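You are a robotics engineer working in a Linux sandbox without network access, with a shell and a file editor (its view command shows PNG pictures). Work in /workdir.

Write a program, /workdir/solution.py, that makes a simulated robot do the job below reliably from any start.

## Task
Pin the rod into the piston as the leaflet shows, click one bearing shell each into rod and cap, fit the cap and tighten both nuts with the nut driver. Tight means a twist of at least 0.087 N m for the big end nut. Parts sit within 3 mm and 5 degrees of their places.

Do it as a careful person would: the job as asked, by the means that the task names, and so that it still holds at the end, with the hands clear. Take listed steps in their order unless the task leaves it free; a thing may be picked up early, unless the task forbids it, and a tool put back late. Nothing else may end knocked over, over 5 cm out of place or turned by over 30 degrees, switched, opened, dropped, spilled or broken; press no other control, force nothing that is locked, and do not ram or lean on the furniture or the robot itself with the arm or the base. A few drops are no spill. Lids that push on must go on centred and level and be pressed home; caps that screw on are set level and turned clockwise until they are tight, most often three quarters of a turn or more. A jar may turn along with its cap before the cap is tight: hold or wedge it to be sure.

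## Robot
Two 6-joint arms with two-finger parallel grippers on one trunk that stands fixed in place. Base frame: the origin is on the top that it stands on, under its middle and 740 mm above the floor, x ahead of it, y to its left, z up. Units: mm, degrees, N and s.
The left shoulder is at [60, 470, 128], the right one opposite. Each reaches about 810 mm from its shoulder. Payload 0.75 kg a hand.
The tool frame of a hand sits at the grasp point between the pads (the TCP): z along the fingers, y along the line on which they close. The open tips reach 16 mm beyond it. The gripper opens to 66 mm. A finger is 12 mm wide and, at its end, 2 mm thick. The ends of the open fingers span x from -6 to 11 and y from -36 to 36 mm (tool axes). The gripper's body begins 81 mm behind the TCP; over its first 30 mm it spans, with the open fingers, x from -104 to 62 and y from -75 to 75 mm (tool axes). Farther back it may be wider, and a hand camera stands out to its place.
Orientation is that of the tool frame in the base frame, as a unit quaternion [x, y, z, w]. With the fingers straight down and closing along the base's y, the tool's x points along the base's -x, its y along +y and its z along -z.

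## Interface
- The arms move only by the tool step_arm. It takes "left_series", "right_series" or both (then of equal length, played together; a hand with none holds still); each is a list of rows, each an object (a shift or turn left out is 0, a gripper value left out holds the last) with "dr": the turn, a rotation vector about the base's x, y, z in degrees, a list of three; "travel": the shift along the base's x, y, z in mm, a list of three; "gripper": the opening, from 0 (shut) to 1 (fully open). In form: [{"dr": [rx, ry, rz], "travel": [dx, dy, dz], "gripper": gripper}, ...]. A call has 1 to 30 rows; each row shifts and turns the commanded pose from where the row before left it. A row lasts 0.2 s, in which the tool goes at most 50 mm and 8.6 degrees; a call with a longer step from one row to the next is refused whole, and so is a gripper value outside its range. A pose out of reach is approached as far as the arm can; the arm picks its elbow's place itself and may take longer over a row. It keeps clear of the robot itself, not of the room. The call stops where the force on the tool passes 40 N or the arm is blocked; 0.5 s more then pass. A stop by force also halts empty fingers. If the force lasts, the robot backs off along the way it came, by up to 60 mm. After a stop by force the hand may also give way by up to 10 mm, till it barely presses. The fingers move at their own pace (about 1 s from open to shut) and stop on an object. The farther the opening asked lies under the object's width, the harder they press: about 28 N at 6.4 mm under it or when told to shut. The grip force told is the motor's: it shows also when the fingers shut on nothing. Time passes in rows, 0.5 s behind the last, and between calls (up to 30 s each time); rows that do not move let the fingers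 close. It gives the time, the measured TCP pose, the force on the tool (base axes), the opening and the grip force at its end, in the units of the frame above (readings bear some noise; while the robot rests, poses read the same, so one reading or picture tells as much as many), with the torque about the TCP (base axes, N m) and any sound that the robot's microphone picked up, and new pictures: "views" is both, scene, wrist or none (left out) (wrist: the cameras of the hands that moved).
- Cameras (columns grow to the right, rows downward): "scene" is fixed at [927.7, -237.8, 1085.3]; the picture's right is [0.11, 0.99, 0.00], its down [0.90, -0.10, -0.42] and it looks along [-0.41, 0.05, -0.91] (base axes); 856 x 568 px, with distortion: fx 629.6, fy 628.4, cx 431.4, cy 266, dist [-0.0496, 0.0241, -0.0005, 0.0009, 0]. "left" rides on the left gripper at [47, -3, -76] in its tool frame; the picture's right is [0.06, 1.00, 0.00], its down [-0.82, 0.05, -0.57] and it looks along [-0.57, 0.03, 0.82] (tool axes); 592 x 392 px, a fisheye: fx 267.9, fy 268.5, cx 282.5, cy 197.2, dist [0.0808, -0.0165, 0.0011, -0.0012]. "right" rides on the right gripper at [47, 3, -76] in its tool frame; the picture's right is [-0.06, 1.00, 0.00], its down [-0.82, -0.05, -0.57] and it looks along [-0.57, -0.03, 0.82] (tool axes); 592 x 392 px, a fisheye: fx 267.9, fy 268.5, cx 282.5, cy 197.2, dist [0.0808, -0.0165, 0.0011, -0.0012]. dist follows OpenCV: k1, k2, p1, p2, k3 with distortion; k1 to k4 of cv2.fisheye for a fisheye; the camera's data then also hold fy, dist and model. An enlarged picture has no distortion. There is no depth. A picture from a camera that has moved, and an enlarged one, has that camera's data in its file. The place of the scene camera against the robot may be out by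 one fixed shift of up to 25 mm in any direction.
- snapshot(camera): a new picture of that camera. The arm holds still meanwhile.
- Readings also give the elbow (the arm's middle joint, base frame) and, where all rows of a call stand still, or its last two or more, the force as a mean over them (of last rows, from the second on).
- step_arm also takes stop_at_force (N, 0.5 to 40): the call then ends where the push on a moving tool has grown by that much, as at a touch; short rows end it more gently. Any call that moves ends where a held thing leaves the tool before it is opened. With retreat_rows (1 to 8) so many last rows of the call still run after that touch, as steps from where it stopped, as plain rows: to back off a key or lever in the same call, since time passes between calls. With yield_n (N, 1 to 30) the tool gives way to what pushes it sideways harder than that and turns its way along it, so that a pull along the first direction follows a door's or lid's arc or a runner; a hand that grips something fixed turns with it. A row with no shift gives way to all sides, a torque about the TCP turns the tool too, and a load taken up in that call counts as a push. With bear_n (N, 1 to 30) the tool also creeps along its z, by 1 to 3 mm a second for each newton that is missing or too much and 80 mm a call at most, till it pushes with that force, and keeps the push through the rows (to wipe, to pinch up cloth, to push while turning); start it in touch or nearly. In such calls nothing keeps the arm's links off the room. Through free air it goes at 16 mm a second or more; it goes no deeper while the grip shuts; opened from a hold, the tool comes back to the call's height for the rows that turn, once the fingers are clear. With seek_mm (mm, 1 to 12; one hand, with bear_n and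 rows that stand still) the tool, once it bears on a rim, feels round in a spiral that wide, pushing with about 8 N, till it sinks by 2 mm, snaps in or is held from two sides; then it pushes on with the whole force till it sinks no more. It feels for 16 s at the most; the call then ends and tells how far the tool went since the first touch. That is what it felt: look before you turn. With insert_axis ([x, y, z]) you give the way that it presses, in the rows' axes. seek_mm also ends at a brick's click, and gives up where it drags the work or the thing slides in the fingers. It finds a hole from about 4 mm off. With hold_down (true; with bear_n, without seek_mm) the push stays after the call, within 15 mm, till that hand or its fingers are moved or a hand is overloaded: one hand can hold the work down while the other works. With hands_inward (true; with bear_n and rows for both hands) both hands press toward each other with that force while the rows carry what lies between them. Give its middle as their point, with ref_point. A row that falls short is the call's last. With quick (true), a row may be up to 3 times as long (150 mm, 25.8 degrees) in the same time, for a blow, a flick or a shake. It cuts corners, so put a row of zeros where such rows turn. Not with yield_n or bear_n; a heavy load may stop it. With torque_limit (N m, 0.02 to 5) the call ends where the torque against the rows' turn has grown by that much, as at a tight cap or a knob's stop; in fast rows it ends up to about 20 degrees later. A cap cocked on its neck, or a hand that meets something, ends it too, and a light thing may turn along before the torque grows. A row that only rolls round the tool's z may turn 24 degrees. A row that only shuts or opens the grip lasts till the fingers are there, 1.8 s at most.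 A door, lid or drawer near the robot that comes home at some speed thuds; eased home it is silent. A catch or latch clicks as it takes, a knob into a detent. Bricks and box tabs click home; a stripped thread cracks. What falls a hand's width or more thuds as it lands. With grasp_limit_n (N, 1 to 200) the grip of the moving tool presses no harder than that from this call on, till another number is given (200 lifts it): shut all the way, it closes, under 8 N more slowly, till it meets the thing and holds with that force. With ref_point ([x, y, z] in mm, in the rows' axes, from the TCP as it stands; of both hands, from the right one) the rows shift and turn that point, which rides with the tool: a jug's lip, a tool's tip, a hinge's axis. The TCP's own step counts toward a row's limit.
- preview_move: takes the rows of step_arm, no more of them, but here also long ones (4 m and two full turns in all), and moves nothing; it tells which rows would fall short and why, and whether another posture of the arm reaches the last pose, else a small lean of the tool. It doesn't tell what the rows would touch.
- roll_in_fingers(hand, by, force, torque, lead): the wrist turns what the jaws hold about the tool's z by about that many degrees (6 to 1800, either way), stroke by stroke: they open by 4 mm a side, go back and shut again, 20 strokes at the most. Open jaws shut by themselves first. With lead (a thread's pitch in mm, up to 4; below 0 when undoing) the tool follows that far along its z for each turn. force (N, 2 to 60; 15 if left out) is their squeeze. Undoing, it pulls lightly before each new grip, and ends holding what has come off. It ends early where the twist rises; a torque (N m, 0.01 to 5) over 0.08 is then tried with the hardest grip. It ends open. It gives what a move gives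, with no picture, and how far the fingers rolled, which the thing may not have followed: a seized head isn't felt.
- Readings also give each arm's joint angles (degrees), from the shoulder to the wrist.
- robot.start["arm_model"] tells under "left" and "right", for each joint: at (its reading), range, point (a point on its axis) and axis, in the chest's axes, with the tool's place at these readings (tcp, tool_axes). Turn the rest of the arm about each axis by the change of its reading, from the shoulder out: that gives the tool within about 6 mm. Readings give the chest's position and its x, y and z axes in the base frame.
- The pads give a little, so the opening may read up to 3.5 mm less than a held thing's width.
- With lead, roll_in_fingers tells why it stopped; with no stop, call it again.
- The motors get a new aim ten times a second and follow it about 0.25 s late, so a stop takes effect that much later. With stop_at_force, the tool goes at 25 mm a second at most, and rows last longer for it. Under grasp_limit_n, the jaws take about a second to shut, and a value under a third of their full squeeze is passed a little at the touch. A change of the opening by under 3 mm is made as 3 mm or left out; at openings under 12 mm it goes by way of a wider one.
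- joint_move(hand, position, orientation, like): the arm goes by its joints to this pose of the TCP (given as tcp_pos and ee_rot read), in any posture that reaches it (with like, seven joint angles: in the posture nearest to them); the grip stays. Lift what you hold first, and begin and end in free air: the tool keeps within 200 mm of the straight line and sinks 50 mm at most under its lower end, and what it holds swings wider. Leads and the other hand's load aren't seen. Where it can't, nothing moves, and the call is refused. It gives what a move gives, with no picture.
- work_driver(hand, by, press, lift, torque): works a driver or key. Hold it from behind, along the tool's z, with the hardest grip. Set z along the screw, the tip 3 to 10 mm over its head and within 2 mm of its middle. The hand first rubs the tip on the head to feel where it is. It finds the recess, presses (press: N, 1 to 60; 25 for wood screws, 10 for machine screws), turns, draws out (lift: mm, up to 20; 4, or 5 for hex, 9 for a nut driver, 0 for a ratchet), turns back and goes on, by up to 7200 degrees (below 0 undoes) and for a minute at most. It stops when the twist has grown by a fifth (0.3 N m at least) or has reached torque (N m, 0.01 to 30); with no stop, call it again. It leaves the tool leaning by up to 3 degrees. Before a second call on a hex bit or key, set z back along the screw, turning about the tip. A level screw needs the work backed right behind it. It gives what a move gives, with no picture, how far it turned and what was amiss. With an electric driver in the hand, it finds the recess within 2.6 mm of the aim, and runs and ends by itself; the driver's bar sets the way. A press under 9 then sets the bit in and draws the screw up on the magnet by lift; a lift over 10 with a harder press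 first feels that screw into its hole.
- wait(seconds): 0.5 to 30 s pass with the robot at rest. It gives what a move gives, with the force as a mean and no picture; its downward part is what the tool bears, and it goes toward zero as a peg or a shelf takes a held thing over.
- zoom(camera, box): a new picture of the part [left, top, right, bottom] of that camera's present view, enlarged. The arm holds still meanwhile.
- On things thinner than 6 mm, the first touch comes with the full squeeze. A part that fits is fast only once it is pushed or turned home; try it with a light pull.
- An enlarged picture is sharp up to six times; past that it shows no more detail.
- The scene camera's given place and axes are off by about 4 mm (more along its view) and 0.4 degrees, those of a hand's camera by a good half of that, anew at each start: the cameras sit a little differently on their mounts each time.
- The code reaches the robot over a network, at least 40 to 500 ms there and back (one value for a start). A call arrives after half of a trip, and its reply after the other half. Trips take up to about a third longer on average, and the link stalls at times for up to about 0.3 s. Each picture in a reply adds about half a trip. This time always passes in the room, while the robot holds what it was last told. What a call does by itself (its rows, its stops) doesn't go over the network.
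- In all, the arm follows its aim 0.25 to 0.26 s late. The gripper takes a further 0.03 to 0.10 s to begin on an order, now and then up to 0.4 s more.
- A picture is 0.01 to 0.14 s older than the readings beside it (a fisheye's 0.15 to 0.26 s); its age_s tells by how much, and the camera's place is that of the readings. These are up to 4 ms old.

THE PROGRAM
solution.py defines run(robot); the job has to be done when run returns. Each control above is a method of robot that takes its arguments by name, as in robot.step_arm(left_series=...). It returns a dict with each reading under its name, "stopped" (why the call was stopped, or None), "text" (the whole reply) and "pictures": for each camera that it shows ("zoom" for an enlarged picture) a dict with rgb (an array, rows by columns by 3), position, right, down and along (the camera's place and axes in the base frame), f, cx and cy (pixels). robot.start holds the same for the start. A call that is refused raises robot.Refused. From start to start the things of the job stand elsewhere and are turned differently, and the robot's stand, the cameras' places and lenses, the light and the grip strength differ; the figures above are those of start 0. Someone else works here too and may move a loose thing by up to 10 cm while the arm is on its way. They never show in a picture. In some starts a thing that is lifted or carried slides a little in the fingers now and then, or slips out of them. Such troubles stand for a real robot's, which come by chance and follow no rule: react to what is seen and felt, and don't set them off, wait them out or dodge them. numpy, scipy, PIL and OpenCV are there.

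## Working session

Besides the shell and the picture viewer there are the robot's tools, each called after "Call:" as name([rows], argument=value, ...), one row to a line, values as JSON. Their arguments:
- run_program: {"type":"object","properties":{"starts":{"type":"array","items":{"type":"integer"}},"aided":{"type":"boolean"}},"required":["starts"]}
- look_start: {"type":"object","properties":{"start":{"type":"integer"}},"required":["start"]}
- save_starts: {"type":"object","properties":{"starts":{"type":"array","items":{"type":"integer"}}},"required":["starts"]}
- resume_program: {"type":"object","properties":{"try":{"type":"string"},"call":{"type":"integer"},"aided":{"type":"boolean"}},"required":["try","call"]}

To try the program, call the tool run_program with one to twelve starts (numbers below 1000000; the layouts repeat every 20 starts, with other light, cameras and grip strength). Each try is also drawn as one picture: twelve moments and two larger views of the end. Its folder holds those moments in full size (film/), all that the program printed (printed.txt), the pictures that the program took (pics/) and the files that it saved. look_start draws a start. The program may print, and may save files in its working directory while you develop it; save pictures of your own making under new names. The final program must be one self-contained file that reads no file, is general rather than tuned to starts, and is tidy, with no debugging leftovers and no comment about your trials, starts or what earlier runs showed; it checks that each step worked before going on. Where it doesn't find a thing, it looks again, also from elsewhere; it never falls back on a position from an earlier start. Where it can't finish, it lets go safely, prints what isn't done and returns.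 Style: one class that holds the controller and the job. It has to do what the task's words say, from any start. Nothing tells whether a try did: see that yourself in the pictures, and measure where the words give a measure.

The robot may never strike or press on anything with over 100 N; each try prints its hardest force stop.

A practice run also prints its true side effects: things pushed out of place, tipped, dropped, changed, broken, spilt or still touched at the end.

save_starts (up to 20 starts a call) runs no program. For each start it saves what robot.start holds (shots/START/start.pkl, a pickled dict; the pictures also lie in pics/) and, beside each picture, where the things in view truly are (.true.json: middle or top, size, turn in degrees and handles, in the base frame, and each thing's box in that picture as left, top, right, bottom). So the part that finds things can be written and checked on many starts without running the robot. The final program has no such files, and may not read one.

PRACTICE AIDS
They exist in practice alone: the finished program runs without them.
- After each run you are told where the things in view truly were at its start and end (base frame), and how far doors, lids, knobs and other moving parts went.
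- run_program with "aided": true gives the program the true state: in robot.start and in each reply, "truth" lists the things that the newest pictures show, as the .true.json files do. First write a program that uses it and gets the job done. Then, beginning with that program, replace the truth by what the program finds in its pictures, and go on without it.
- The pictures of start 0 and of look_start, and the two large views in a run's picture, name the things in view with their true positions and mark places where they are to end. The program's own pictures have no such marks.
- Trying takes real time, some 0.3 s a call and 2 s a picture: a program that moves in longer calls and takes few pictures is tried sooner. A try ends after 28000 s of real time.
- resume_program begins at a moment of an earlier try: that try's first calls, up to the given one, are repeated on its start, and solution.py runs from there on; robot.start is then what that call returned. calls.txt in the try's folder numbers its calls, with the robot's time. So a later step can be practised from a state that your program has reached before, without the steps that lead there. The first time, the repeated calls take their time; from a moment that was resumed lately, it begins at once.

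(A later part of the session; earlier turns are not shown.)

```bash
cd /workdir; cat src/e_job.py
```

```text
# ---------------------------------------------------------------- the job

NUTS = ("nut 1", "nut 2")
PARTS = ("piston", "rod", "pin", "cap", "shell 1", "shell 2", "driver", *NUTS)
HOME_DOUBTS = {"piston": spread((0.3, 0.3, 0.1), (0.1, 0.1, 1)), "rod": spread((0.7, 0.7, 0.2), (0.4, 0.4, 1.5)),
               "pin": spread((1.5, 0.2, 0.2), (0.01, 0.2, 0.2)), "cap": spread((0.8, 0.8, 0.2), (1, 0.3, 1.5)),
               "shell 1": spread((0.8, 0.3, 0.3), (6, 1, 1)), "shell 2": spread((0.8, 0.3, 0.3), (6, 1, 1)),
               "driver": spread((0.5, 0.5, 0.1), (0.7, 0.7, 5))}
ARM_DOUBTS = {"base": spread((15, 15, 3), (0.4, 0.4, 1)), "joints": spread((1, 0.6, 0.6), (3.5, 2.2, 3.5)),
              "rest": spread(0.4, (0.17, 0.17, 0.3)), "camera": spread(2.2, 0.2)}
PARKING = {"left": np.array([-25.0, -20, 90, 0, 100, 0]), "right": np.array([25.0, -20, 90, 0, 100, 0])}
LEAST_MOVES = np.array([0.12, 0.15, 0.25, 0.45, 0.3, 0.45])
MOVE_NOISE = spread(0.45, 0.13)
FRICTION_DOUBT = np.diag([0.01, 0.04, 0.04, 0.04, 0.04, 0.04, 0.03, 0.05, 0.06, 0.04, 0.04, 0.04]) ** 2
LIMIT = 60  # what costs more than this is not tried
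TWIST_GRIP = 10  # N; on the six-sided handle this carries well over the twist that makes a nut tight
HALVES, SIXTHS, WITHIN_SIXTH = spin(2, [0, 180]), spin(2, range(0, 360, 60)), spin(2, np.arange(-30, 30, 7.5))
SWAYS = 2.2 * np.array([0 * X, X, -X, Y, -Y, 0 * X, X + Y, -X - Y, X - Y, Y - X])
FINGERTIPS = np.array([PAD + [0, 8, 0], PAD - [0, 8, 0], PAD - 15 * Z])


class Unfinished(Exception):
    """A step could not be done."""


class Missing(Unfinished):
    """A part has been looked for everywhere in vain."""


def hand_poses(point, tilt, heading, roll=0, depth=5):
    """Poses of the tool whose pads have the point so deep between them, for each tilt from straight down."""
    out = spin(2, heading) @ spin(1, 180 - np.asarray(tilt, float)) @ spin(2, roll) @ pose(depth * Z - PAD)
    out[..., :3, 3] += point
    return out


def grips(width, gap, points, tilts, headings, depth=3, turns=(np.eye(4),), mirror=False, avoid=None, rolls=(0, 180),
          cost=0, final=False):
    """Ways to hold a thing, in its own frame: how wide it is there, how far to open and the poses of the tool.

    Those that come near the boxes to avoid cost more. A final grip can put the thing in its place.
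    """
    poses = np.array([hand_poses(*choice, depth) for choice in itertools.product(points, tilts, headings, rolls)])
    if mirror:
        poses = np.r_[poses, np.diag([1, -1, 1, 1]) @ poses @ np.diag([1, -1, 1, 1])]
    poses = (np.reshape(turns, (-1, 1, 4, 4)) @ poses).reshape(-1, 4, 4)
    room = np.full(len(poses), 2)
    if avoid is not None:
        room = clearance(poses, hand_body(gap), obstacles([(np.eye(4), avoid)]), 2)
    return Record(width=width, gap=gap, depth=depth, final=final, poses=poses, costs=cost + short_of(room, 2, 0.6))


def only(grip, poses, costs):
    """The same kind of grip at just these poses."""
    return Record(**dict(vars(grip), poses=poses, costs=costs))


def handling(name, boxes):
    """How a part is handled: its final grips, and the relay grips that get it from where it lies into one of those.

    A part with rests is put down in one of them in between; the others pass from hand to hand, leaning so far.
    """
    final, relay = functools.partial(grips, final=True), grips
    lean, rests, lying = 180, [], HALVES @ inv(ON_SIDE)
    if name == "piston":
        finals = [final(4.2, 12, [(-16.8, -28.3, 61.5)], (50, 52, 54, 56), [-29], 3, HALVES, True, rolls=[0])]
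        relays = [*finals, relay(58, 66, [(0, -9, 56)], range(-20, 71, 10), [90], 3, HALVES, cost=1),
                  relay(18, 29, [(x, -9, 56) for x in (-20, 20)], range(0, 51, 10), [90], 3, HALVES,
                        avoid=boxes, cost=5)]
        rests = RESTS["piston"]
    elif name == "rod":
        finals = [final(21, 30, [(0, 0, z) for z in (-56, -63, -70, -84)], [*range(45, 81, 5), *range(90, 131, 10)],
                        (0, 180), avoid=boxes)]
        relays = [relay(20, 29, [(0, -7, -30), (0, -14, -27)], range(10, 41, 5), [90], 4, HALVES, avoid=boxes), *finals]
        lean = 10
    elif name == "pin":
        rolls, leans = spin(0, range(0, 360, 30)), spin(0, range(-20, 21, 5))[:, None] @ HALVES
        finals = [final(18, 25, [(23.5, 0, 0)], range(20, 56, 5), [180], 5.5, rolls)]
        relays = [relay(18, 25, [(0, 0, 0), (3, 0, 0)], range(5, 46, 5), [0], depth, leans, cost=6 - depth)
                  for depth in (6, 3)]
        relays += [relay(18, 25, [(-22, 0, 0)], range(20, 56, 10), [0], 5.5, rolls),
                   relay(56, 64, [(0, 0, 0)], range(0, 56, 5), (90, -90), 3, cost=3)]
        lean = 90
    elif name == "cap":
        finals = [final(20, 30, [(0, -28.5, -12)], range(-30, 211, 5), [90], 3, HALVES, avoid=boxes)]
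        relays = [*finals, relay(24, 34, [(-12, y, 2) for y in (-31, 31)], range(0, 51, 10), (90, -90), 3, lying)]
    elif name == "driver":
        flats, corners, turns = SIXTHS, spin(2, 30) @ SIXTHS, spin(2, range(0, 360, 15))
        finals = [final(30.5, 44, [(0, 0, 52), (0, 0, 58)], (55, 60, 65), [0], 9, faces, rolls=[0], cost=cost)
                  for faces, cost in ((flats, 0), (corners, 8))]
        relays = [relay(30.5, gap, [(0, 0, 54), (0, 0, 84)], range(50, 131, 16), [0], depth, turns, cost=8 - depth)
                  for gap, depth in ((44, 8), (38, 3.5))]
        lean = 40
    elif name in NUTS:
        finals = [final(10, 18, [(0, 0, 7)], (44, 46, 48), [90], 2, SIXTHS, rolls=[0])]
        relays = [relay(10, 18, [(0, 0, 7)], range(0, 46, 5), [90], 2, SIXTHS),
                  relay(11.5, 19, [(0, 0, 5)], (40, 45, 50), [0], 0, HALVES, cost=5),
                  relay(9, 17, [(4.5, 0, 2)], range(0, 46, 5), (90, -90), 2, inv(ON_SIDE))]
        rests = RESTS["nut"]
    else:
        finals = [final(20.4, 30, [(0, -21.1, -2.5)], range(0, 76, 5), [90], 3.5, HALVES),
                  final(47, 53, [(x, 0, -2) for x in (-4, -8)], range(10, 61, 5), [0], 3.5, HALVES)]
        relays = [*finals, relay(20.4, 30, [(0, 0, -22.3)], range(130, 231, 10), [90], 6),
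                  relay(2.5, 14, [(-22.3, 0, 4)], range(0, 51, 10), (90, -90), 3,
                        spin(0, range(-60, 61, 20))[:, None] @ lying)]
        lean = 60
    return Record(finals=finals, relays=relays, lean=lean, rests=[T for T, _ in rests])


def pokes(point, way, tilts, headings):
    """Ways to press on a point of a thing with the shut fingertips, whose foremost corner then lies there."""
    out = grips(0, 0, [(0, 0, 0)], tilts, headings, -0.7)
    corners = out.poses[:, :3, 0] * 4.9
    out.poses[:, :3, 3] += point - corners * np.sign(corners @ way)[:, None]
    return out


def slanted_poses(place, gap, angles):
    """For rows of heading, tilt, side tilt and roll, the tool's poses round a nut, just clear of the ground."""
    out = spin(2, angles[:, 0]) @ spin(1, 180 - angles[:, 1]) @ spin(0, angles[:, 2]) @ spin(2, angles[:, 3])
    up = out[:, 2, :3]
    out[:, :3, 3] = place - np.einsum("nij,nj->ni", out[:, :3, :3], PAD - 1.5 * Z - 4 * up * X)
    out[:, 2, 3] = place[2] + 1.3 - (up * (PAD - np.sign(up) * [4.9, gap / 2 + 0.4, 0])).sum(1)
    return out


def skewed_poses(poses, depth, angles):
    """These poses of the tool, turned between the pads by rows of angles: about the vertical, then its own y and x."""
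    out = poses @ pose(PAD - depth * Z) @ spin(1, angles[:, 1]) @ spin(0, angles[:, 2])
    out[:, :, :3] = spin(2, angles[:, 0]) @ out[:, :, :3]
    return out @ pose(depth * Z - PAD)


def clash(first, first_poses, second, second_poses):
    """How much each pair of grips on one thing gets in each other's way, also while one hand comes or goes."""
    boxes, cost = obstacles([(np.eye(4), hand_boxes(first.gap))]), 0
    for leaving, coming, want in ((0, 0, 6), (0, 40, 10), (35, 0, 10)):
        relative = np.linalg.inv(backed(first_poses, leaving))[:, None] @ backed(second_poses, coming)
        cost += short_of(clearance(relative, hand_body(second.gap), boxes, want), want, want / 4)
    return cost.reshape(len(first_poses), -1)


def grounded(grip, rest):
    """How much each pose of a grip is hindered by the ground on which the thing lies in this rest."""
    ground = obstacles([(np.eye(4), GROUND_BOXES[0])])
    return short_of(clearance(rest @ grip.poses, hand_body(grip.gap), ground, 3), 3, 0.8)


def between_pads(held, scale=1.0):
    """The doubt about a thing that the fingers hold at this pose."""
    C = carried(inv(pose(PAD - 4 * Z)) @ held)
    return C @ spread((0.7, 0.2, 0.7), (1.2, 2.5, 0.8)) @ C.T * scale ** 2


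def in_world(doubt, T):
    """A doubt that is told in the world's axes, in those of a thing at this pose."""
    C = carried(pose(turn=turn_of(T)))
    return C @ doubt @ C.T


def backed(T, distance):
    """The pose of a tool that has backed away along its fingers."""
    return T @ pose(-distance * Z)


def run_up(side, posture, shift):
    """Joint moves that shift the pads about so, in the tool's axes, each large enough to get through its friction."""
    motion = jacobian(side, posture)
    back = np.linalg.inv(motion)
    least = np.sqrt(np.diag(back @ spread(0.48, 0.19) @ back.T)).clip(LEAST_MOVES, 1.2)
    signs = np.where(back[:, :3] @ shift < 0, -1, 1)
    motion = carried(pose(PAD)) @ motion * signs
    more = nnls(np.r_[motion, 0.3 * np.eye(6)], np.r_[np.r_[shift, 0, 0, 0] - motion @ least, np.zeros(6)])[0]
    return signs * (least + more)


def screwed(angle):
    """The move of a nut that is turned clockwise by so many degrees."""
    return pose(-angle / 360 * PITCH * Z, -angle * Z)


def eased(count):
    """About so many shares of a way, up to 1, that start and end gently."""
    share = np.linspace(0, 1, int(count) + 2)[1:]
    return share - 0.12 * np.sin(2 * np.pi * share)


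def short_of(have, want, scale):
    return (np.maximum(want - have, 0) / scale) ** 2


class PistonJob:
    """Drives the two arms and builds the piston and rod."""

    def __init__(self, robot):
        self.robot, self.dice = robot, np.random.default_rng(0)
        self.lenses = robot.start["pictures"]
        self.models = {"board": board_model(), "leaflet": leaflet_model(), "piston": piston_model(), "rod": rod_model(),
                       "pin": pin_model(), "cap": cap_model(), "shell 1": shell_model(), "shell 2": shell_model(),
                       "driver": driver_model(), "nut 1": nut_model(), "nut 2": nut_model()}
        self.handling = {name: handling(name, self.models[name].boxes) for name in PARTS}
        self.things = {name: Record(pose=pose(place), parent=None, shape=self.models[name].shape)
                       for name, place in {"board": (0, 0, 0), **HOMES}.items()}
        self.lost, self.sources, self.clicked, self.backdrop = set(), {}, False, None
        doubts = {**dict.fromkeys((*PARTS, "scene camera"), spread(1, 1)), **HOME_DOUBTS,
                  **{f"{side} {key}": doubt for side in SIDES for key, doubt in ARM_DOUBTS.items()}}
        self.slots = {name: slice(6 * k, 6 * k + 6) for k, name in enumerate(doubts)}
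        self.doubt = block_diag(*doubts.values())
        self.arms = {}
        for side in SIDES:
            posture = read_posture(robot.start, side)
            self.arms[side] = Record(posture=posture, command=tool_pose(side, posture - sag(posture)), base=np.eye(4),
                                     offsets=np.zeros(6), rest=np.zeros(6), bias=np.zeros(6), play=np.zeros(6),
                                     friction_doubt=FRICTION_DOUBT, grip=None, snags=[])
            self.things[side] = Record(pose=np.eye(4), parent=None, shape=None)
            self.things[side + " camera"] = Record(pose=CAMERA_MOUNTS[side], parent=side, shape=None)
        self.take_in(robot.start)

    # ------------------------------------------------------------ what is known, and how well

    def take_in(self, reply):
        """Notes the readings of a reply, and whether the fingers still hold what they took."""
        self.clicked |= "snap" in (reply.get("heard") or "")
        for side, arm in self.arms.items():
            self.note_posture(side, read_posture(reply, side))
            arm.gap = reply[side + "_finger_gap"]
            self.things[side].shape = hand_shape(round(arm.gap))
        for side, arm in self.arms.items():
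            name = self.load(side)
            if name and arm.gap < 0.45 * arm.grip.width:
                self.put(name, self.where(name), spread(1, 1))
                self.miss_thing(name, "slipped out of the fingers")
        return reply

    def check(self, holds, complaint):
        if not holds:
            raise Unfinished(complaint)

    def miss_thing(self, name, how):
        self.lost.add(name)
        raise Unfinished(f"the {name} {how}")

    def note_posture(self, side, posture):
        """What the arm's model leaves unexplained is forgotten as the arm moves on."""
        arm = self.arms[side]
        kept = np.exp(-norm((posture - arm.posture) * LEVERS) / 200)
        self.forget(side + " rest", kept, ARM_DOUBTS["rest"])
        arm.posture, arm.rest = posture, arm.rest * kept
        kept = kept ** 0.25
        arm.bias, arm.play = arm.bias * kept, arm.play * kept
        arm.friction_doubt = kept ** 2 * arm.friction_doubt + (1 - kept ** 2) * FRICTION_DOUBT
        self.things[side].pose = self.true_pose(side, posture)

    def forget(self, name, kept, doubt):
        slot = self.slots[name]
        self.doubt[slot] *= kept
        self.doubt[:, slot] *= kept
        self.doubt[slot, slot] += (1 - kept ** 2) * doubt

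    def true_pose(self, side, posture):
        arm = self.arms[side]
        return arm.base @ tool_pose(side, posture + arm.offsets) @ pose(*arm.rest.reshape(2, 3))

    def posture(self, side, T):
        """The readings at which the tool truly has this pose."""
        arm = self.arms[side]
        return posture_for(side, inv(arm.base) @ T @ inv(pose(*arm.rest.reshape(2, 3)))) - arm.offsets

    def where(self, name):
        return world_pose(self.things, name)

    def holder(self, name):
        """The hand that carries a thing, or None."""
        return next((side for side in SIDES if name in self.things and side in lineage(self.things, name)), None)

    def load(self, side):
        """The part that a hand's fingers hold, or None."""
        return next((name for name in PARTS if name in self.things and self.things[name].parent == side), None)

    def offset(self, name, T):
        """The shift and the turn by which a thing is off a pose, in that pose's axes."""
        return twist_of(inv(T) @ self.where(name)).reshape(2, 3)

    def near(self, name, places, shift, turn):
        """Whether a thing is within so many mm and degrees of one of these places."""
        offsets = np.array([self.offset(name, T) for T in np.reshape(places, (-1, 4, 4))])
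        return (np.linalg.norm(offsets, axis=2) < [shift, turn]).all(1).any()

    def root(self, name):
< truncated lines 292-600 >
... return command

    def commands(self, side, way):
        """The commands that bring the joints to these postures in turn, in spite of their sag and friction."""
        arm = self.arms[side]
        moves = np.diff(np.r_[[arm.posture], way], axis=0)
        rest = np.array([self.holding(side, posture) for posture in way])
        return rest + np.sign(moves) * (slack(way, moves) + arm.play)

    def adapt(self, side, aim, moves):
        """Learns about sag and friction from how near a move through free air came to its aim."""
        arm, back = self.arms[side], np.linalg.inv(jacobian(side, aim))
        noise = back @ MOVE_NOISE @ back.T + np.diag(np.where(np.abs(moves) > 0.5 * LEAST_MOVES, 0.02, 0.15) ** 2)
        rows = np.c_[np.eye(6), np.diag(np.sign(moves))]
        gain = np.linalg.solve(rows @ arm.friction_doubt @ rows.T + noise, rows @ arm.friction_doubt).T
        step = gain @ (aim - arm.posture).clip(-1, 1)
        arm.bias, arm.play = arm.bias + step[:6], (arm.play + step[6:]).clip(-0.35, 0.35)
        arm.friction_doubt = arm.friction_doubt - gain @ rows @ arm.friction_doubt + 0.03 * FRICTION_DOUBT

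    def follow(self, side, corners, step, **options):
        """Goes through these postures at about step mm a row, easing in and out."""
        corners = np.array([self.arms[side].posture, *corners])
        lengths = np.r_[0, np.cumsum(np.linalg.norm(np.diff(corners, axis=0) * LEVERS, axis=1))]
        share = eased(lengths[-1] / step * 1.3)
        way = np.array([np.interp(share * lengths[-1], lengths, joint) for joint in corners.T]).T
        return self.play(side, self.commands(side, way), **options)

    def command(self, side, posture):
        """Gives the joints a new command close to the last; this is more exact than rows are."""
        arm, T = self.arms[side], tool_pose(side, posture)
        if joint_room(posture, JOINT_ENDS) > 0:
            try:
                like = np.insert(posture * JOINT_SIGNS[side], 2, 0).tolist()
                place, turn = T[:3, 3].tolist(), Rotation.from_matrix(T[:3, :3]).as_quat().tolist()
                reply = self.take_in(self.robot.joint_move(hand=side, position=place, orientation=turn, like=like))
                arm.command = tool_pose(side, arm.posture) if reply["stopped"] else T
                return reply
            except self.robot.Refused:
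                pass
        return self.play(side, np.linspace(posture_for(side, arm.command), posture, 3)[1:], yield_n=30)

    def move(self, side, goal, push=None):
        """A short, straight move of the tool to a pose, through free air or with a push (N) on what it meets."""
        now, aim = self.arms[side].posture, self.posture(side, goal)
        aim[3::2] = np.clip(now + (aim - now + 180) % 360 - 180, *JOINT_ENDS.T)[3::2]
        self.check(np.abs(aim - now).max() < 50, f"the {side} arm would have to swing round")
        lead = 0 if push is None else give(side, aim, push @ goal[:3, :3])
        reply = self.command(side, self.commands(side, aim[None])[0] + lead)
        if push is None:
            self.check(not reply["stopped"], f"the {side} hand met something")
            if norm(self.miss(side, goal, PAD)) < 7:
                self.adapt(side, aim, aim - now)
        return reply

    def glide(self, side, goal, step=12, push=None):
        """Goes straight to a pose in short moves, which keep closer to the line than a long one does."""
        start = self.things[side].pose
        twist = twist_of(inv(start) @ goal).reshape(2, 3)
        count = int(norm(twist[0]) / step) + 1
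        for k in range(count):
            self.move(side, start @ pose(*twist * (k + 1) / count), push)

    def shove(self, side, goal, way, force, most, step=2.5):
        """Pushes on along a way to a pose, harder while that sticks; returns how far the tool stayed behind."""
        def behind():
            return (goal - self.things[side].pose)[:3, 3] @ way

        while behind() > 0.8 and force <= most:
            rest = max(behind() - step, 0)
            self.move(side, pose(-rest * way) @ goal, force * way)
            force = max(force + np.clip(0.7 * (behind() - rest), -1, 2), 0)
        return behind()

    def widest_arc(self, sides, centre, tools, gap, without):
        """The longest clockwise stroke round the z of a centre: the hand, its first pose on that and the angle."""
        turns, arcs = spin(2, np.arange(0, -360, -5)), []
        for side, T in itertools.product(sides, tools):
            poses = centre @ turns @ T
            cost, postures = self.strain(side, poses, gap, without), self.posture(side, poses)
            good = (cost < 3.5) & (np.abs(postures - np.roll(postures, 1, 0)).max(1) < 25)
            for k in np.nonzero(good)[0]:
                count = int(np.cumprod(np.roll(good, -k)[:25]).sum())
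                arcs.append((count - np.roll(cost, -k)[:count].mean(), side, turns[k] @ T, 5.0 * (count - 1)))
        self.check(arcs, "no hand has room to turn there")
        return max(arcs, key=lambda arc: arc[0])[1:]

    def orbit(self, side, centre, T, angle, step):
        """The postures in which the tool swings clockwise round a stud from its pose T on that."""
        return self.posture(side, np.array([centre @ screwed(share * angle) @ T for share in eased(abs(angle) / step)]))

    def stroke(self, side, centre, T, angle, force, wide):
        """Shuts the fingers, swings them round a stud, opens them and swings back; returns their gap while shut.

        The shut fingers bear down, or a socket would creep up and off its nut.
        """
        arm, way = self.arms[side], self.orbit(side, centre, T, angle, 17)
        out, back = np.split(self.commands(side, np.r_[way, way[-2::-1]]), [len(way)])
        out += [give(side, posture, -5 * tool_pose(side, posture)[2, :3]) for posture in way]
        stopped = self.play(side, [posture_for(side, arm.command), *out], {0: 20}, grasp_limit_n=force)["stopped"]
        gap, end = arm.gap, centre @ screwed(angle) @ T
        if stopped:
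            self.bear(side)
        elif self.miss(side, end, PAD)[2] > 2:
            self.move(side, end, -9 * Z)
        self.play(side, [posture_for(side, arm.command), *back], {0: wide}, quick=True, grasp_limit_n=200)
        self.move(side, centre @ T)
        return gap

    def bear(self, side, push=0 * Z, point=PAD):
        """Lets the arm rest where it is, or push from there with a point of the tool."""
        arm = self.arms[side]
        lead = give(side, arm.posture, push @ self.things[side].pose[:3, :3], point)
        return self.command(side, self.holding(side, arm.posture) + lead)

    def miss(self, side, goal, points):
        """How far these points of the tool are, in the world, from where they are at the goal."""
        return apply(self.things[side].pose, points) - apply(goal, points)

    def settle(self, side, goal, way, tolerance=0.5, points=FINGERTIPS, lengthwise=0.4):
        """Comes to a pose along a way, again and again till the points lie close to their places; returns their miss.

        A miss along the way counts only by the share lengthwise.
        """
        way = unit(way)
        for attempt in range(5):
            aim = self.posture(side, goal)
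            if attempt or (goal - self.things[side].pose)[:3, 3] @ way < 5:
                self.move(side, self.true_pose(side, aim - run_up(side, aim, 3 * way @ goal[:3, :3])))
            self.move(side, goal)
            miss = self.miss(side, goal, points)
            if attempt and norm(miss.mean(0)) > 8:
                self.arms[side].snags.append(aim)
                raise Unfinished(f"the {side} hand is held back")
            miss = np.linalg.norm(miss - (1 - lengthwise) * np.outer(miss @ way, way), axis=1).max()
            if miss < tolerance * (1 + 0.12 * attempt):
                break
        return miss

    def fingers(self, side, gap):
        """Opens or shuts the fingers; returns their gap."""
        self.take_in(self.robot.step_arm(**{side + "_series": [{"gripper": float(np.clip(gap / 66, 0, 1))}]},
                                         grasp_limit_n=200))
        return self.arms[side].gap

    # ------------------------------------------------------------ keeping clear

    def surroundings(self, side, without=()):
        """The boxes that this arm has to keep out of."""
        other, base = OTHER[side], self.arms[side].base
        placed = [(self.where(name), self.models[name].boxes) for name in self.things if name in self.models
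                  and self.holder(name) != side and not set(without) & set(lineage(self.things, name))]
        placed += [(base, ROOM_BOXES), (base @ pose(SHOULDERS[other]), FOOT_BOXES)]
        if "ground" not in without:
            placed.append((np.eye(4), GROUND_BOXES))
        if other not in without:
            placed += self.arm_boxes(other, self.arms[other].posture)
        return obstacles(placed)

    def arm_boxes(self, side, posture):
        arm = self.arms[side]
        placed = [(arm.base @ T, boxes) for T, boxes in zip(links(side, posture + arm.offsets), ARM_BOXES)]
        return placed + [(self.true_pose(side, posture), hand_boxes(arm.gap))]

    def travel(self, side, goal, gap=None, margin=20):
        """Goes to a pose or a posture through free air; the fingers change their gap as it sets out."""
        arm, boxes = self.arms[side], self.surroundings(side)
        bodies = [(np.eye(4), hand_body(round(arm.gap)), 0 if gap is None else 0.2)]
        bodies += [] if gap is None else [(np.eye(4), hand_body(round(gap)), 0)]
        bodies += [(inv(self.things[side].pose) @ self.where(name), self.body(name), 0)
                   for name in PARTS if self.holder(name) == side]

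        def level(postures):
            """The piston hangs by the rim of its skirt, so it has to stay upright."""
            if self.load(side) != "piston" or not arm.grip.final:
                return postures
            held = self.things["piston"].pose
            return self.posture(side, flattened(self.true_pose(side, postures) @ held, 1) @ inv(held))

        def room(postures):
            postures = level(postures)
            tools, gone = self.true_pose(side, postures), np.linalg.norm((postures - arm.posture) * LEVERS, axis=1)
            return np.min([clearance(tools @ T, body, boxes, margin + 1) + fading * gone for T, body, fading in bodies]
                          + [arm_clearance(side, postures + arm.offsets, arm.base, boxes, margin + 1),
                             15 * joint_room(postures, JOINT_ENDS)], 0)

        goal = goal if goal.ndim == 1 else self.posture(side, goal)
        path = room(goal[None])[0] > 0.5 and (plan_path(arm.posture, goal, room, margin)
                                              or plan_path(arm.posture, goal, room, margin / 3))
        arm.snags += [goal] * (0 if path else 10)
        self.check(path, f"there is no free way for the {side} arm")
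        way = level(np.concatenate([between(a, b, 14) for a, b in zip(path, path[1:])]))
        stopped = self.follow(side, way, 30 if self.load(side) else 45, gaps={0: gap})["stopped"]
        self.check(not stopped and norm((arm.posture - goal) * LEVERS) < 40, f"the {side} arm did not get to its goal")
        if self.load(side):
            self.unsettle(self.load(side), in_world(spread((0.2, 0.2, 1.2), 0.3), self.where(self.load(side))))

    def park(self, side):
        if norm(self.arms[side].posture - PARKING[side]) > 5:
            self.travel(side, PARKING[side], margin=30)

    def strain(self, side, poses, gap, without=(), want=3, limit=LIMIT, ends=JOINT_RANGE):
        """How awkward each pose of the tool is: near the end of a joint's range, near a thing, or where it snagged."""
        arm, boxes = self.arms[side], self.surroundings(side, (OTHER[side], *without))
        postures = self.posture(side, poses)
        room = joint_room(postures, ends)
        cost = short_of(room, 30, 30) + short_of(room, 9, 5) + short_of(room, 1, 0.15) + short_of(poses[:, 2, 0], 0, 1)
        for snag in arm.snags:
            cost += 3 * (np.linalg.norm((postures - snag) * LEVERS, axis=1) < 40)
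        near = cost < limit
        if near.any():
            cost[near] += short_of(clearance(poses[near], hand_body(gap), boxes, want), want, want / 3.75)
            near = cost < limit
        if near.any():
            room = arm_clearance(side, postures[near] + arm.offsets, arm.base, boxes, 18)
            cost[near] += short_of(room, 18, 6) + short_of(room, 3, 0.5)
        return cost

    def viewpoint(self, side, spot, distance, swing=0, roll=0):
        """A pose from which a hand's camera sees a spot, and how awkward or hidden it is."""
        out = spot - apply(self.arms[side].base, SHOULDERS[side])
        heading = np.degrees(np.arctan2(out[1], out[0])) + swing + self.dice.normal(0, 12, 200)
        poses = hand_poses(spot, self.dice.uniform(15, 60, 200), heading, roll) @ pose((distance / 3, 0, -distance))
        boxes, ahead = self.surroundings(side), apply(inv(poses[0]), spot)
        cost = self.strain(side, poses, 66) + short_of(clearance(poses, hand_body(66), boxes, 45), 45, 8)
        sight = np.linspace(CAMERA_MOUNTS[side][:3, 3], ahead, 32)
        for short in (15, 50):
            line = bundled(sight[np.linalg.norm(sight - ahead, axis=1) > short], 6.0)
            cost += 8 * (clearance(poses, line, boxes, 1) < 0)
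        return poses[cost.argmin()], cost.min()

    def look_over(self, spot, distance):
        """Brings a free hand's camera to where it sees a spot; returns the hand, or None if neither gets there."""
        choices = [(*self.viewpoint(side, spot, distance, swing, roll), side)
                   for side in SIDES if not self.load(side) for swing in (0, -40, 40) for roll in (0, -100, 100)]
        T, cost, side = min(choices, key=lambda choice: choice[1])
        if cost < 45:
            self.park(OTHER[side])
            self.travel(side, T, gap=66, margin=30)
            self.orient(side)
            return side

    def orient(self, side):
        """Learns from a wide view of the board where a hand truly is; returns that view."""
        self.pause()
        view = self.view(side)
        self.unsettle(side + " rest", 3 * ARM_DOUBTS["rest"])
        self.recognise([view], (), ("board", *(name for name in set(HOMES) - self.lost if self.at_home(name))))
        return view

    def at_home(self, name, reach=8):
        return name in HOMES and norm(self.where(name)[:3, 3] - HOMES[name]) < reach

    def calibrate(self, side):
        """Learns how the arm's readings are off, from a few views of the board."""
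        spot = np.array([-20, 60 if side == "left" else -60, 70])
        for distance, swing, roll in ((230, 0, 0), (200, 35, 30), (170, -35, -30), (150, 0, 0)):
            self.travel(side, self.viewpoint(side, spot, distance, swing, roll)[0], margin=35)
            self.spot_nuts(self.orient(side))
        self.park(side)
```

```bash
cd /workdir/runs/070_start80; python - <<'E'
import re,os
calls=[l.split() for l in open('calls.txt')]
pics=sorted((f for f in os.listdir('pics') if f.endswith(('.png','.jpg'))),key=lambda f:int(f.split('_')[0]))
print(pics[:12],pics[-5:], len(calls))
shots=[c for c in calls if c[3] in('zoom','snapshot')]
off=len(pics)-len(shots)
for p,c in zip(pics[off:],shots):
    if 330<=int(c[0])<=640: print(p,c[0],c[1],c[3])
E
```

```text
['000_scene.png', '000_left.png', '000_right.png', '001_scene.png', '008_left.png', '012_left.png', '015_left.png', '019_left.png', '024_right.png', '027_right.png', '031_right.png', '035_right.png'] ['1093_zoom.png', '1094_zoom.png', '1097_zoom.png', '1111_zoom.png', '1112_zoom.png'] 1039
386_zoom.png 335 452.4 zoom
387_zoom.png 336 452.7 zoom
391_zoom.png 339 461.7 zoom
401_zoom.png 349 471.3 zoom
402_zoom.png 350 471.9 zoom
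407_right.png 354 487.6 snapshot
409_zoom.png 356 489.3 zoom
412_zoom.png 359 492.4 zoom
430_zoom.png 377 510.0 zoom
436_zoom.png 382 522.8 zoom
439_zoom.png 385 525.4 zoom
450_zoom.png 396 540.9 zoom
454_zoom.png 399 546.1 zoom
455_zoom.png 400 546.4 zoom
459_zoom.png 404 550.1 zoom
470_zoom.png 415 560.5 zoom
471_zoom.png 416 560.8 zoom
472_scene.png 417 561.9 snapshot
473_zoom.png 418 562.4 zoom
477_scene.png 422 570.7 snapshot
478_zoom.png 423 571.1 zoom
479_scene.png 424 571.5 snapshot
482_left.png 427 578.5 snapshot
483_zoom.png 428 578.9 zoom
484_zoom.png 429 579.2 zoom
487_left.png 432 584.9 snapshot
489_zoom.png 434 586.5 zoom
492_zoom.png 437 589.2 zoom
502_zoom.png 447 599.0 zoom
506_zoom.png 450 602.0 zoom
507_zoom.png 451 602.4 zoom
508_scene.png 452 603.7 snapshot
509_zoom.png 453 604.1 zoom
513_zoom.png 457 608.6 zoom
514_scene.png 458 609.4 snapshot
515_zoom.png 459 609.8 zoom
517_zoom.png 461 611.8 zoom
518_zoom.png 462 612.1 zoom
525_zoom.png 469 618.8 zoom
526_zoom.png 470 619.1 zoom
530_zoom.png 474 630.9 zoom
541_zoom.png 485 641.5 zoom
543_zoom.png 486 641.8 zoom
547_left.png 490 653.7 snapshot
549_zoom.png 492 655.2 zoom
552_zoom.png 495 657.8 zoom
562_zoom.png 505 667.3 zoom
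570_zoom.png 512 688.3 zoom
573_zoom.png 515 691.0 zoom
581_zoom.png 523 704.5 zoom
584_zoom.png 526 709.6 zoom
585_zoom.png 527 709.9 zoom
588_zoom.png 530 712.5 zoom
597_zoom.png 538 720.0 zoom
598_zoom.png 539 720.3 zoom
607_zoom.png 548 728.9 zoom
608_zoom.png 549 729.2 zoom
612_left.png 553 742.5 snapshot
613_zoom.png 554 742.9 zoom
616_left.png 557 750.7 snapshot
619_zoom.png 559 752.4 zoom
622_zoom.png 562 755.0 zoom
632_zoom.png 572 764.6 zoom
636_zoom.png 576 774.2 zoom
639_zoom.png 579 776.8 zoom
640_zoom.png 580 777.1 zoom
645_zoom.png 585 781.8 zoom
646_zoom.png 586 782.2 zoom
652_zoom.png 592 791.1 zoom
653_zoom.png 593 791.4 zoom
657_left.png 596 801.8 snapshot
658_zoom.png 597 802.1 zoom
661_left.png 600 808.9 snapshot
663_zoom.png 602 810.5 zoom
666_zoom.png 605 813.1 zoom
676_zoom.png 615 822.7 zoom
679_zoom.png 618 831.1 zoom
682_zoom.png 621 833.8 zoom
683_zoom.png 622 834.1 zoom
697_zoom.png 635 846.6 zoom
698_zoom.png 636 847.0 zoom
```

```bash
cd /workdir; sed -n 292,600p src/e_job.py
```

```text
        """The part that a thing is built onto, or the thing itself."""
        return [link for link in lineage(self.things, name) if link not in SIDES][-1]

    def twist_rows(self, name):
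        """How the twist of a thing or a tool depends on all that is in doubt."""
        rows = np.zeros((6, len(self.doubt)))
        if name in SIDES:
            posture = self.arms[name].posture + self.arms[name].offsets
            rows[:, self.slots[name + " base"]] = carried(tool_pose(name, posture))
            rows[:, self.slots[name + " joints"]] = jacobian(name, posture)
            name += " rest"
        rows[:, self.slots[name]] = np.eye(6)
        return rows

    def learn(self, result):
        """Takes in what a fit found out about its free things."""
        rows = np.concatenate([self.twist_rows(name) for name in result.poses])
        prior = rows @ self.doubt @ rows.T
        gain = np.linalg.solve(prior, rows @ self.doubt).T
        self.doubt = self.doubt - gain @ (prior - result.covariance) @ gain.T
        self.doubt = (self.doubt + self.doubt.T) / 2
        step = {name: (gain @ result.twists)[slot] for name, slot in self.slots.items()}
        for name in set(step) & set(self.things):
            self.things[name].pose = self.things[name].pose @ pose(*step[name].reshape(2, 3))
        for side, arm in self.arms.items():
            arm.base = arm.base @ pose(*step[side + " base"].reshape(2, 3))
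            arm.offsets, arm.rest = arm.offsets + step[side + " joints"], arm.rest + step[side + " rest"]
            self.things[side].pose = self.true_pose(side, arm.posture)

    def put(self, name, T, doubt, parent=None):
        """Notes that a thing has this pose on its parent, or in the world."""
        shape = self.models[name].shape if name in self.models else None
        self.things[name] = Record(pose=T, parent=parent, shape=shape)
        slot = self.slots[name]
        self.doubt[slot], self.doubt[:, slot] = 0, 0
        self.doubt[slot, slot] = doubt

    def unsettle(self, name, doubt):
        """Notes that a thing may have shifted."""
        self.doubt[self.slots[name], self.slots[name]] += doubt

    def jolt(self, shift, turn):
        """Notes that the board may have slid, which moves both arms and the scene camera in its frame."""
        rows = np.zeros((len(self.doubt), 6))
        rows[self.slots["scene camera"]] = carried(self.where("scene camera"))
        for side, arm in self.arms.items():
            rows[self.slots[side + " base"]] = carried(arm.base)
        self.doubt += rows @ spread((shift, shift, 0), (0, 0, turn)) @ rows.T

    def rattle(self, name, place, doubt, kept):
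        """Notes that a thing may have shifted within its play round a place, or that place turned by half a turn."""
        T = self.things[name].pose
        place = place @ spin(2, 180 * (T[:3, 0] @ place[:3, 0] < 0))
        self.things[name].pose = place @ pose(*kept * twist_of(inv(place) @ T).reshape(2, 3))
        self.forget(name, kept, doubt)

    # ------------------------------------------------------------ looking

    def find_board(self, view):
        """Searches the whole scene picture for the board."""
        camera, before = camera_pose(view.picture), self.things.get("scene camera")
        things = {name: self.things[name] for name in ("board", *HOMES) if name == "board" or not before}
        found = []
        for board, _ in search_plane(view.picture, camera, things["board"].shape, np.eye(4), np.arange(280, 700, 10),
                                     np.arange(-240, 241, 10), np.arange(-75, 76, 3), 3, 4):
            things["scene camera"] = Record(pose=inv(board) @ camera, parent=None, shape=None)
            C = carried(things["scene camera"].pose)
            doubt = C @ spread(12, (0.4, 0.4, 2)) @ C.T + spread(1, 0.3)
            found.append(fit([view], things, ["scene camera"], doubt, set(things)))
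        best = max(found, key=lambda result: result.score)
        self.check(best.match["board"][0] > 0.4, "the parts board is not to be seen")
        slide = flattened(best.poses["scene camera"] @ inv(before.pose if before else camera))
        for side, arm in self.arms.items():
            arm.base = slide @ arm.base
            self.things[side].pose = self.true_pose(side, arm.posture)
        if before:
            before.pose = slide @ before.pose
        else:
            self.put("scene camera", best.poses["scene camera"], 4 * best.covariance)

    def follow_board(self):
        """Learns from the scene camera how far the board has slid."""
        view = self.view("scene")
        self.jolt(5, 1)
        result = self.match([view], (), ("board",), 3)
        if result.share < 0.55:
            self.find_board(view)
            result = self.match([view], (), ("board",), 3)
        self.learn(result)
        self.recognise([self.view("scene", box_points(np.array([(-90, 90, -170, 170, 0, 160)]), 999))], (), least=0.5)

    def find_leaflet(self, view):
        """Finds the leaflet, which stands where the elbows pass."""
        things = {name: self.things[name] for name in ("board", "scene camera")}
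        found, C, shape = [], carried(LEAFLET_LEAN), self.models["leaflet"].shape
        for T, _ in search_plane(view.picture, self.where("scene camera"), shape, LEAFLET_LEAN,
                                 np.arange(-500, -180, 8), np.arange(-300, 301, 8), np.arange(-40, 41, 2), 2, 6):
            things["leaflet"] = Record(pose=T, parent=None, shape=shape)
            found.append(fit([view], things, ["leaflet"], C @ spread((6, 6, 0.5), (0.1, 0.1, 1.5)) @ C.T, {"leaflet"}))
        T = max(found, key=lambda result: result.score).poses["leaflet"]
        self.things["leaflet"] = Record(pose=inv(self.where("scene camera")) @ T, parent="scene camera", shape=shape)

    def nut_spots(self, view, known):
        """The places where a view shows brass, the clearest first, but not that of the known nuts."""
        camera = self.where(view.carrier)
        spots = [(score, place) for ground in (BOARD_TOP, 0)
                 for score, place in brass_spots(view.picture, camera, ground + 5) if ground_at(place) == ground]
        taken, places = [self.where(name)[:3, 3] for name in known], []
        for _, place in sorted(spots, key=lambda spot: -spot[0]):
            if all(norm(np.cross(unit(place - camera[:3, 3]), other - place)) > 22 for other in taken + places):
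                places.append(place - 5 * Z)
        return places

    def spot_nuts(self, view):
        """Notes roughly where the nuts lie that are not known yet."""
        missing = [name for name in NUTS if name not in self.things]
        for name, place in zip(missing, missing and self.nut_spots(view, set(NUTS) - set(missing))):
            self.put(name, pose(place), spread((3, 3, 0.1), (0.1, 0.1, 15)))

    def find_mount(self, side, picture):
        """Learns from the hand's own fingers where its camera sits."""
        camera = side + " camera"
        things = {side: Record(pose=np.eye(4), parent=None, shape=finger_lines(self.arms[side].gap)),
                  camera: self.things[camera]}
        slot = self.slots[camera]
        result = fit([Record(picture=picture, carrier=camera, mount=np.eye(4))], things, [camera],
                     self.doubt[slot, slot], {side}, tries=100)
        if result.match[side][0] > 0.7:
            self.learn(result)
            self.unsettle(camera, spread(0.12, 0.02))

    def pause(self):
        """Lets the arms come to rest, since pictures are older than the readings."""
        self.take_in(self.robot.wait(seconds=0.5))

    def view(self, camera, points=None):
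        """A new picture of a camera, enlarged on these points of the world."""
        lens = self.lenses[camera]
        if points is None:
            picture = self.robot.snapshot(camera=camera)["pictures"][camera]
            picture = straightened(picture) if camera == "scene" else picture
        else:
            size = np.array(lens["rgb"].shape[1::-1])
            pixels = project(lens, apply(inv(self.where(camera + " camera")), points)).clip(0, size)
            half = np.maximum(np.ptp(pixels, axis=0).max() / 2 + 6, size / 12 if camera == "scene" else 55)
            half = np.minimum(half, size / 2 if camera == "scene" else 170)
            middle = ((pixels.min(0) + pixels.max(0)) / 2).clip(half, size - half)
            box = np.r_[middle - half, middle + half].round().astype(int).tolist()
            picture = self.robot.zoom(camera=camera, box=box)["pictures"]["zoom"]
        return Record(picture=picture, carrier=camera + " camera", mount=np.eye(4))

    def body(self, name):
        return bundled(box_points(self.models[name].boxes, 9), 0.0)

    def corners(self, name):
        return apply(self.where(name), box_points(self.models[name].boxes, 999))

    def match(self, views, names, marks, seeds):
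        """Fits the named things, and the cameras to the marks; the share tells how well the worst of them shows."""
        seen = [*names, *(view.carrier for view in views)]
        free = list(dict.fromkeys(link for name in seen for link in lineage(self.things, name)))
        rows = np.concatenate([self.twist_rows(name) for name in free])
        prior, best = rows @ self.doubt @ rows.T, None
        for seed in range(seeds):
            result = fit(views, self.things, free, prior, {*names, *marks}, seed)
            best = result if best is None or result.score > best.score else best
            met = np.array([best.match.get(name, (0, 0)) for name in names or marks])
            best.share = met[:, 0].min() if names else met[:, 1].sum() / max(sum(met[:, 1] / met[:, 0].clip(0.01)), 1)
            if best.share > 0.75:
                break
        return best

    def recognise(self, views, names, marks=("board",), least=0.6):
        """Learns from the views if the named things all show as they should; returns those that do not."""
        for name in set(map(self.root, names)):
            self.unsettle(name, spread(0.06, 0.06))
        result = self.match(views, names, marks, 6)
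        if result.share > least:
            self.learn(result)
        return [name for name in names if result.match.get(name, (0, 0))[0] <= least]

    def rediscover(self, views, name, poses, doubt, parent=None, least=0.66):
        """Tries these poses for a thing, and takes the best if it shows as it should."""
        things, known, found = dict(self.things), self.doubt.copy(), []
        for T in poses:
            self.put(name, T, doubt(T), parent)
            found.append((self.match(views, [name], ("board",), 1), T))
        found = [(result, T) for result, T in found if result.share > least and result.match[name][1] > 30]
        if found:
            result, T = max(found, key=lambda pair: pair[0].share * np.sqrt(pair[0].match[name][1]))
            self.put(name, T, doubt(T), parent)
            self.learn(result)
            self.unsettle(name, doubt(T) / 4)
        else:
            self.things, self.doubt = things, known
        return bool(found)

    def find_in_hand(self, name):
        """Looks for a thing that has slid or turned between the pads."""
        side, held = self.things[name].parent, self.things[name].pose
        tool, corners = self.things[side].pose, apply(held, box_points(self.models[name].boxes, 999))
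        reach = min(np.ptp(corners, axis=0).max() / 2.5, 20)
        box = np.array([corners.min(0) - reach, corners.max(0) + reach]).clip((-45, -35, -15), (45, 35, 45))
        view = self.view(side, apply(tool, box_points(box.T.reshape(1, 6), 99)))
        plane, slides = pose(PAD - 4 * Z, (90, 0, 0)), np.linspace(-reach, reach, 41)
        found = search_plane(view.picture, inv(plane) @ self.things[side + " camera"].pose, self.models[name].shape,
                             inv(plane) @ held, slides, slides, np.arange(-60, 61, 3), 2, 12,
                             [(self.things[side].shape, inv(plane))])
        sunk = [pose(-share * reach * tool[2, :3] * [1, 0, 1]) @ held for share in (0, 0.25, 0.5)]
        return self.rediscover([view], name, sunk + [plane @ T for T, _ in found], lambda T: between_pads(T, 2), side)

    def look(self, cameras, names, points=None, marks=("board",), turned=()):
        """Takes enlarged pictures of the named things and learns where they are; tells whether they were there.

        Those that are also named as turned are six-sided, and may be turned any way about their z.
        """
        self.pause()
        points = np.concatenate([self.corners(name) for name in names]) if points is None else points
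        views = [self.view(camera, points) for camera in cameras]
        self.find_turns(views, names, marks, turned)
        astray = self.recognise(views, names, marks)
        if not astray:
            return True
        camera = views[0].carrier
        expected = {name: inv(self.where(camera)) @ self.where(name) for name in names}
        self.follow_board()
        for name in set(map(self.root, astray)):
            if self.things[name].parent in SIDES:
                self.find_in_hand(name)
            else:
                self.unsettle(name, spread(1.2, 1.5))
        for name, T in expected.items():
            self.check(self.near(name, self.where(camera) @ T, 12, 12), f"the {name} has moved")
        self.find_turns(views, names, marks, turned)
        return not self.recognise(views, names, marks)

    def find_turns(self, views, names, marks, turned):
        """Gives each six-sided thing that may have turned about its z the turn that suits the views best."""
        for name in turned:
            thing, scores = self.things[name], []
            poses = thing.pose @ WITHIN_SIXTH
            self.unsettle(name, spread(0, (0, 0, 4)))
            for T in poses:
                thing.pose = T
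                scores.append(self.match(views, names, marks, 1).score)
            thing.pose = poses[np.argmax(scores)]

    def search(self, view, name, place, reach):
        """Looks in a view for a part that rests on the board or the table within reach of a place."""
        camera, shape, step = self.where(view.carrier), self.models[name].shape, reach / 22
        xs, ys = place[:2, None] + np.arange(-22, 23) * step
        tolerance = int(np.clip(round(0.5 * step * view.picture["f"] / norm(camera[:3, 3] - place)), 1, 6))
        last, found = self.where(name) if name in self.things else np.eye(4), []
        for ground in {ground_at((x, y)) for x in xs[::11] for y in ys[::11]}:
            for rest, period in RESTS[name.split()[0]]:
                size = np.linalg.norm(apply(rest, shape.points)[:, :2], axis=1).max()
                yaws = np.arange(-period / 2, period / 2, np.clip(np.degrees(step / size), 3, 10))
                yaws += turn_of(flattened(last @ inv(rest)))[2]
                hits = search_plane(view.picture, camera, shape, pose(ground * Z) @ rest, xs, ys, yaws, tolerance, 4)
                found += [(score, T) for T, score in hits if ground_at(apply(T @ inv(rest), 0 * Z)) == ground]
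        poses = [T for _, T in sorted(found, key=lambda pair: -pair[0])[:10]]
        flat = spread((step + 0.7, step + 0.7, 0.2), (0.3, 0.3, 5))
        return self.rediscover([view], name, poses, functools.partial(in_world, flat), least=0.7)

    def guess_poses(self, view, name, place):
        """The few poses, turned any way, at which a part near a place suits a view best; their depth is unsure."""
        camera, last, found = self.where(view.carrier), self.where(name), []
        known = [(thing.shape, self.where(other)) for other, thing in self.things.items()
                 if thing.shape is not None and name not in lineage(self.things, other)]
        doubt = spread(3, 5) + block_diag(144 * np.outer(*[unit(camera[:3, 3] - place)] * 2), np.zeros((3, 3)))
        for T in search_space(view.picture, camera, self.models[name].shape, place, 85, 30, known):
            self.put(name, T, in_world(doubt, T))
            result = self.match([view], [name], ("board",), 1)
            if result.share > 0.52:
                T = min(result.poses[name] @ HALVES, key=lambda T: norm(turn_of(inv(last) @ T)))
                found.append((result.share * np.sqrt(result.match[name][1]), T))
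        self.put(name, last, spread(1, 1))
        return [T for _, T in sorted(found, key=lambda pair: -pair[0])[:4]]

    # ------------------------------------------------------------ moving

    def play(self, side, commands, gaps=(), **options):
        """Sends commanded postures as rows, some with a new gap; returns the last reply, early after a stop."""
        arm, rows, gaps = self.arms[side], [], dict(gaps)
        for k, T in enumerate(tool_pose(side, np.array(commands))):
            travel, turn = T[:3, 3] - arm.command[:3, 3], turn_of(T @ inv(arm.command))
            count = int(max(norm(travel) / 48, norm(turn) / 8.3) / (3 if options.get("quick") else 1)) + 1
            travel, turn = np.round(travel / count, 1), np.round(turn / count, 2)
            still = norm(travel) < 0.15 and norm(turn) < 0.025
            rows += [{} if still else {"travel": travel.tolist(), "dr": turn.tolist()} for _ in range(count)]
            if gaps.get(k) is not None:
                rows[-count]["gripper"] = float(np.clip(gaps[k] / 66, 0, 1))
            if not still:
                arm.command = pose(arm.command[:3, 3] + count * travel, turn_of(pose(turn=count * turn) @ arm.command))
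        for part in np.array_split(rows, -(-len(rows) // 30)):
            reply = self.take_in(self.robot.step_arm(**{side + "_series": list(part)}, **options))
            if reply["stopped"]:
                arm.command = tool_pose(side, arm.posture)
                break
        return reply

    def holding(self, side, posture):
        """The command that just holds the arm and its load in a posture."""
        command = posture - sag(posture) + self.arms[side].bias
        for name, (weight, height) in LOADS.items():
            if self.holder(name) == side:
                middle = apply(inv(self.things[side].pose) @ self.where(name), height * Z)
                command += give(side, posture, weight * tool_pose(side, posture)[2, :3], middle)
        return command
```

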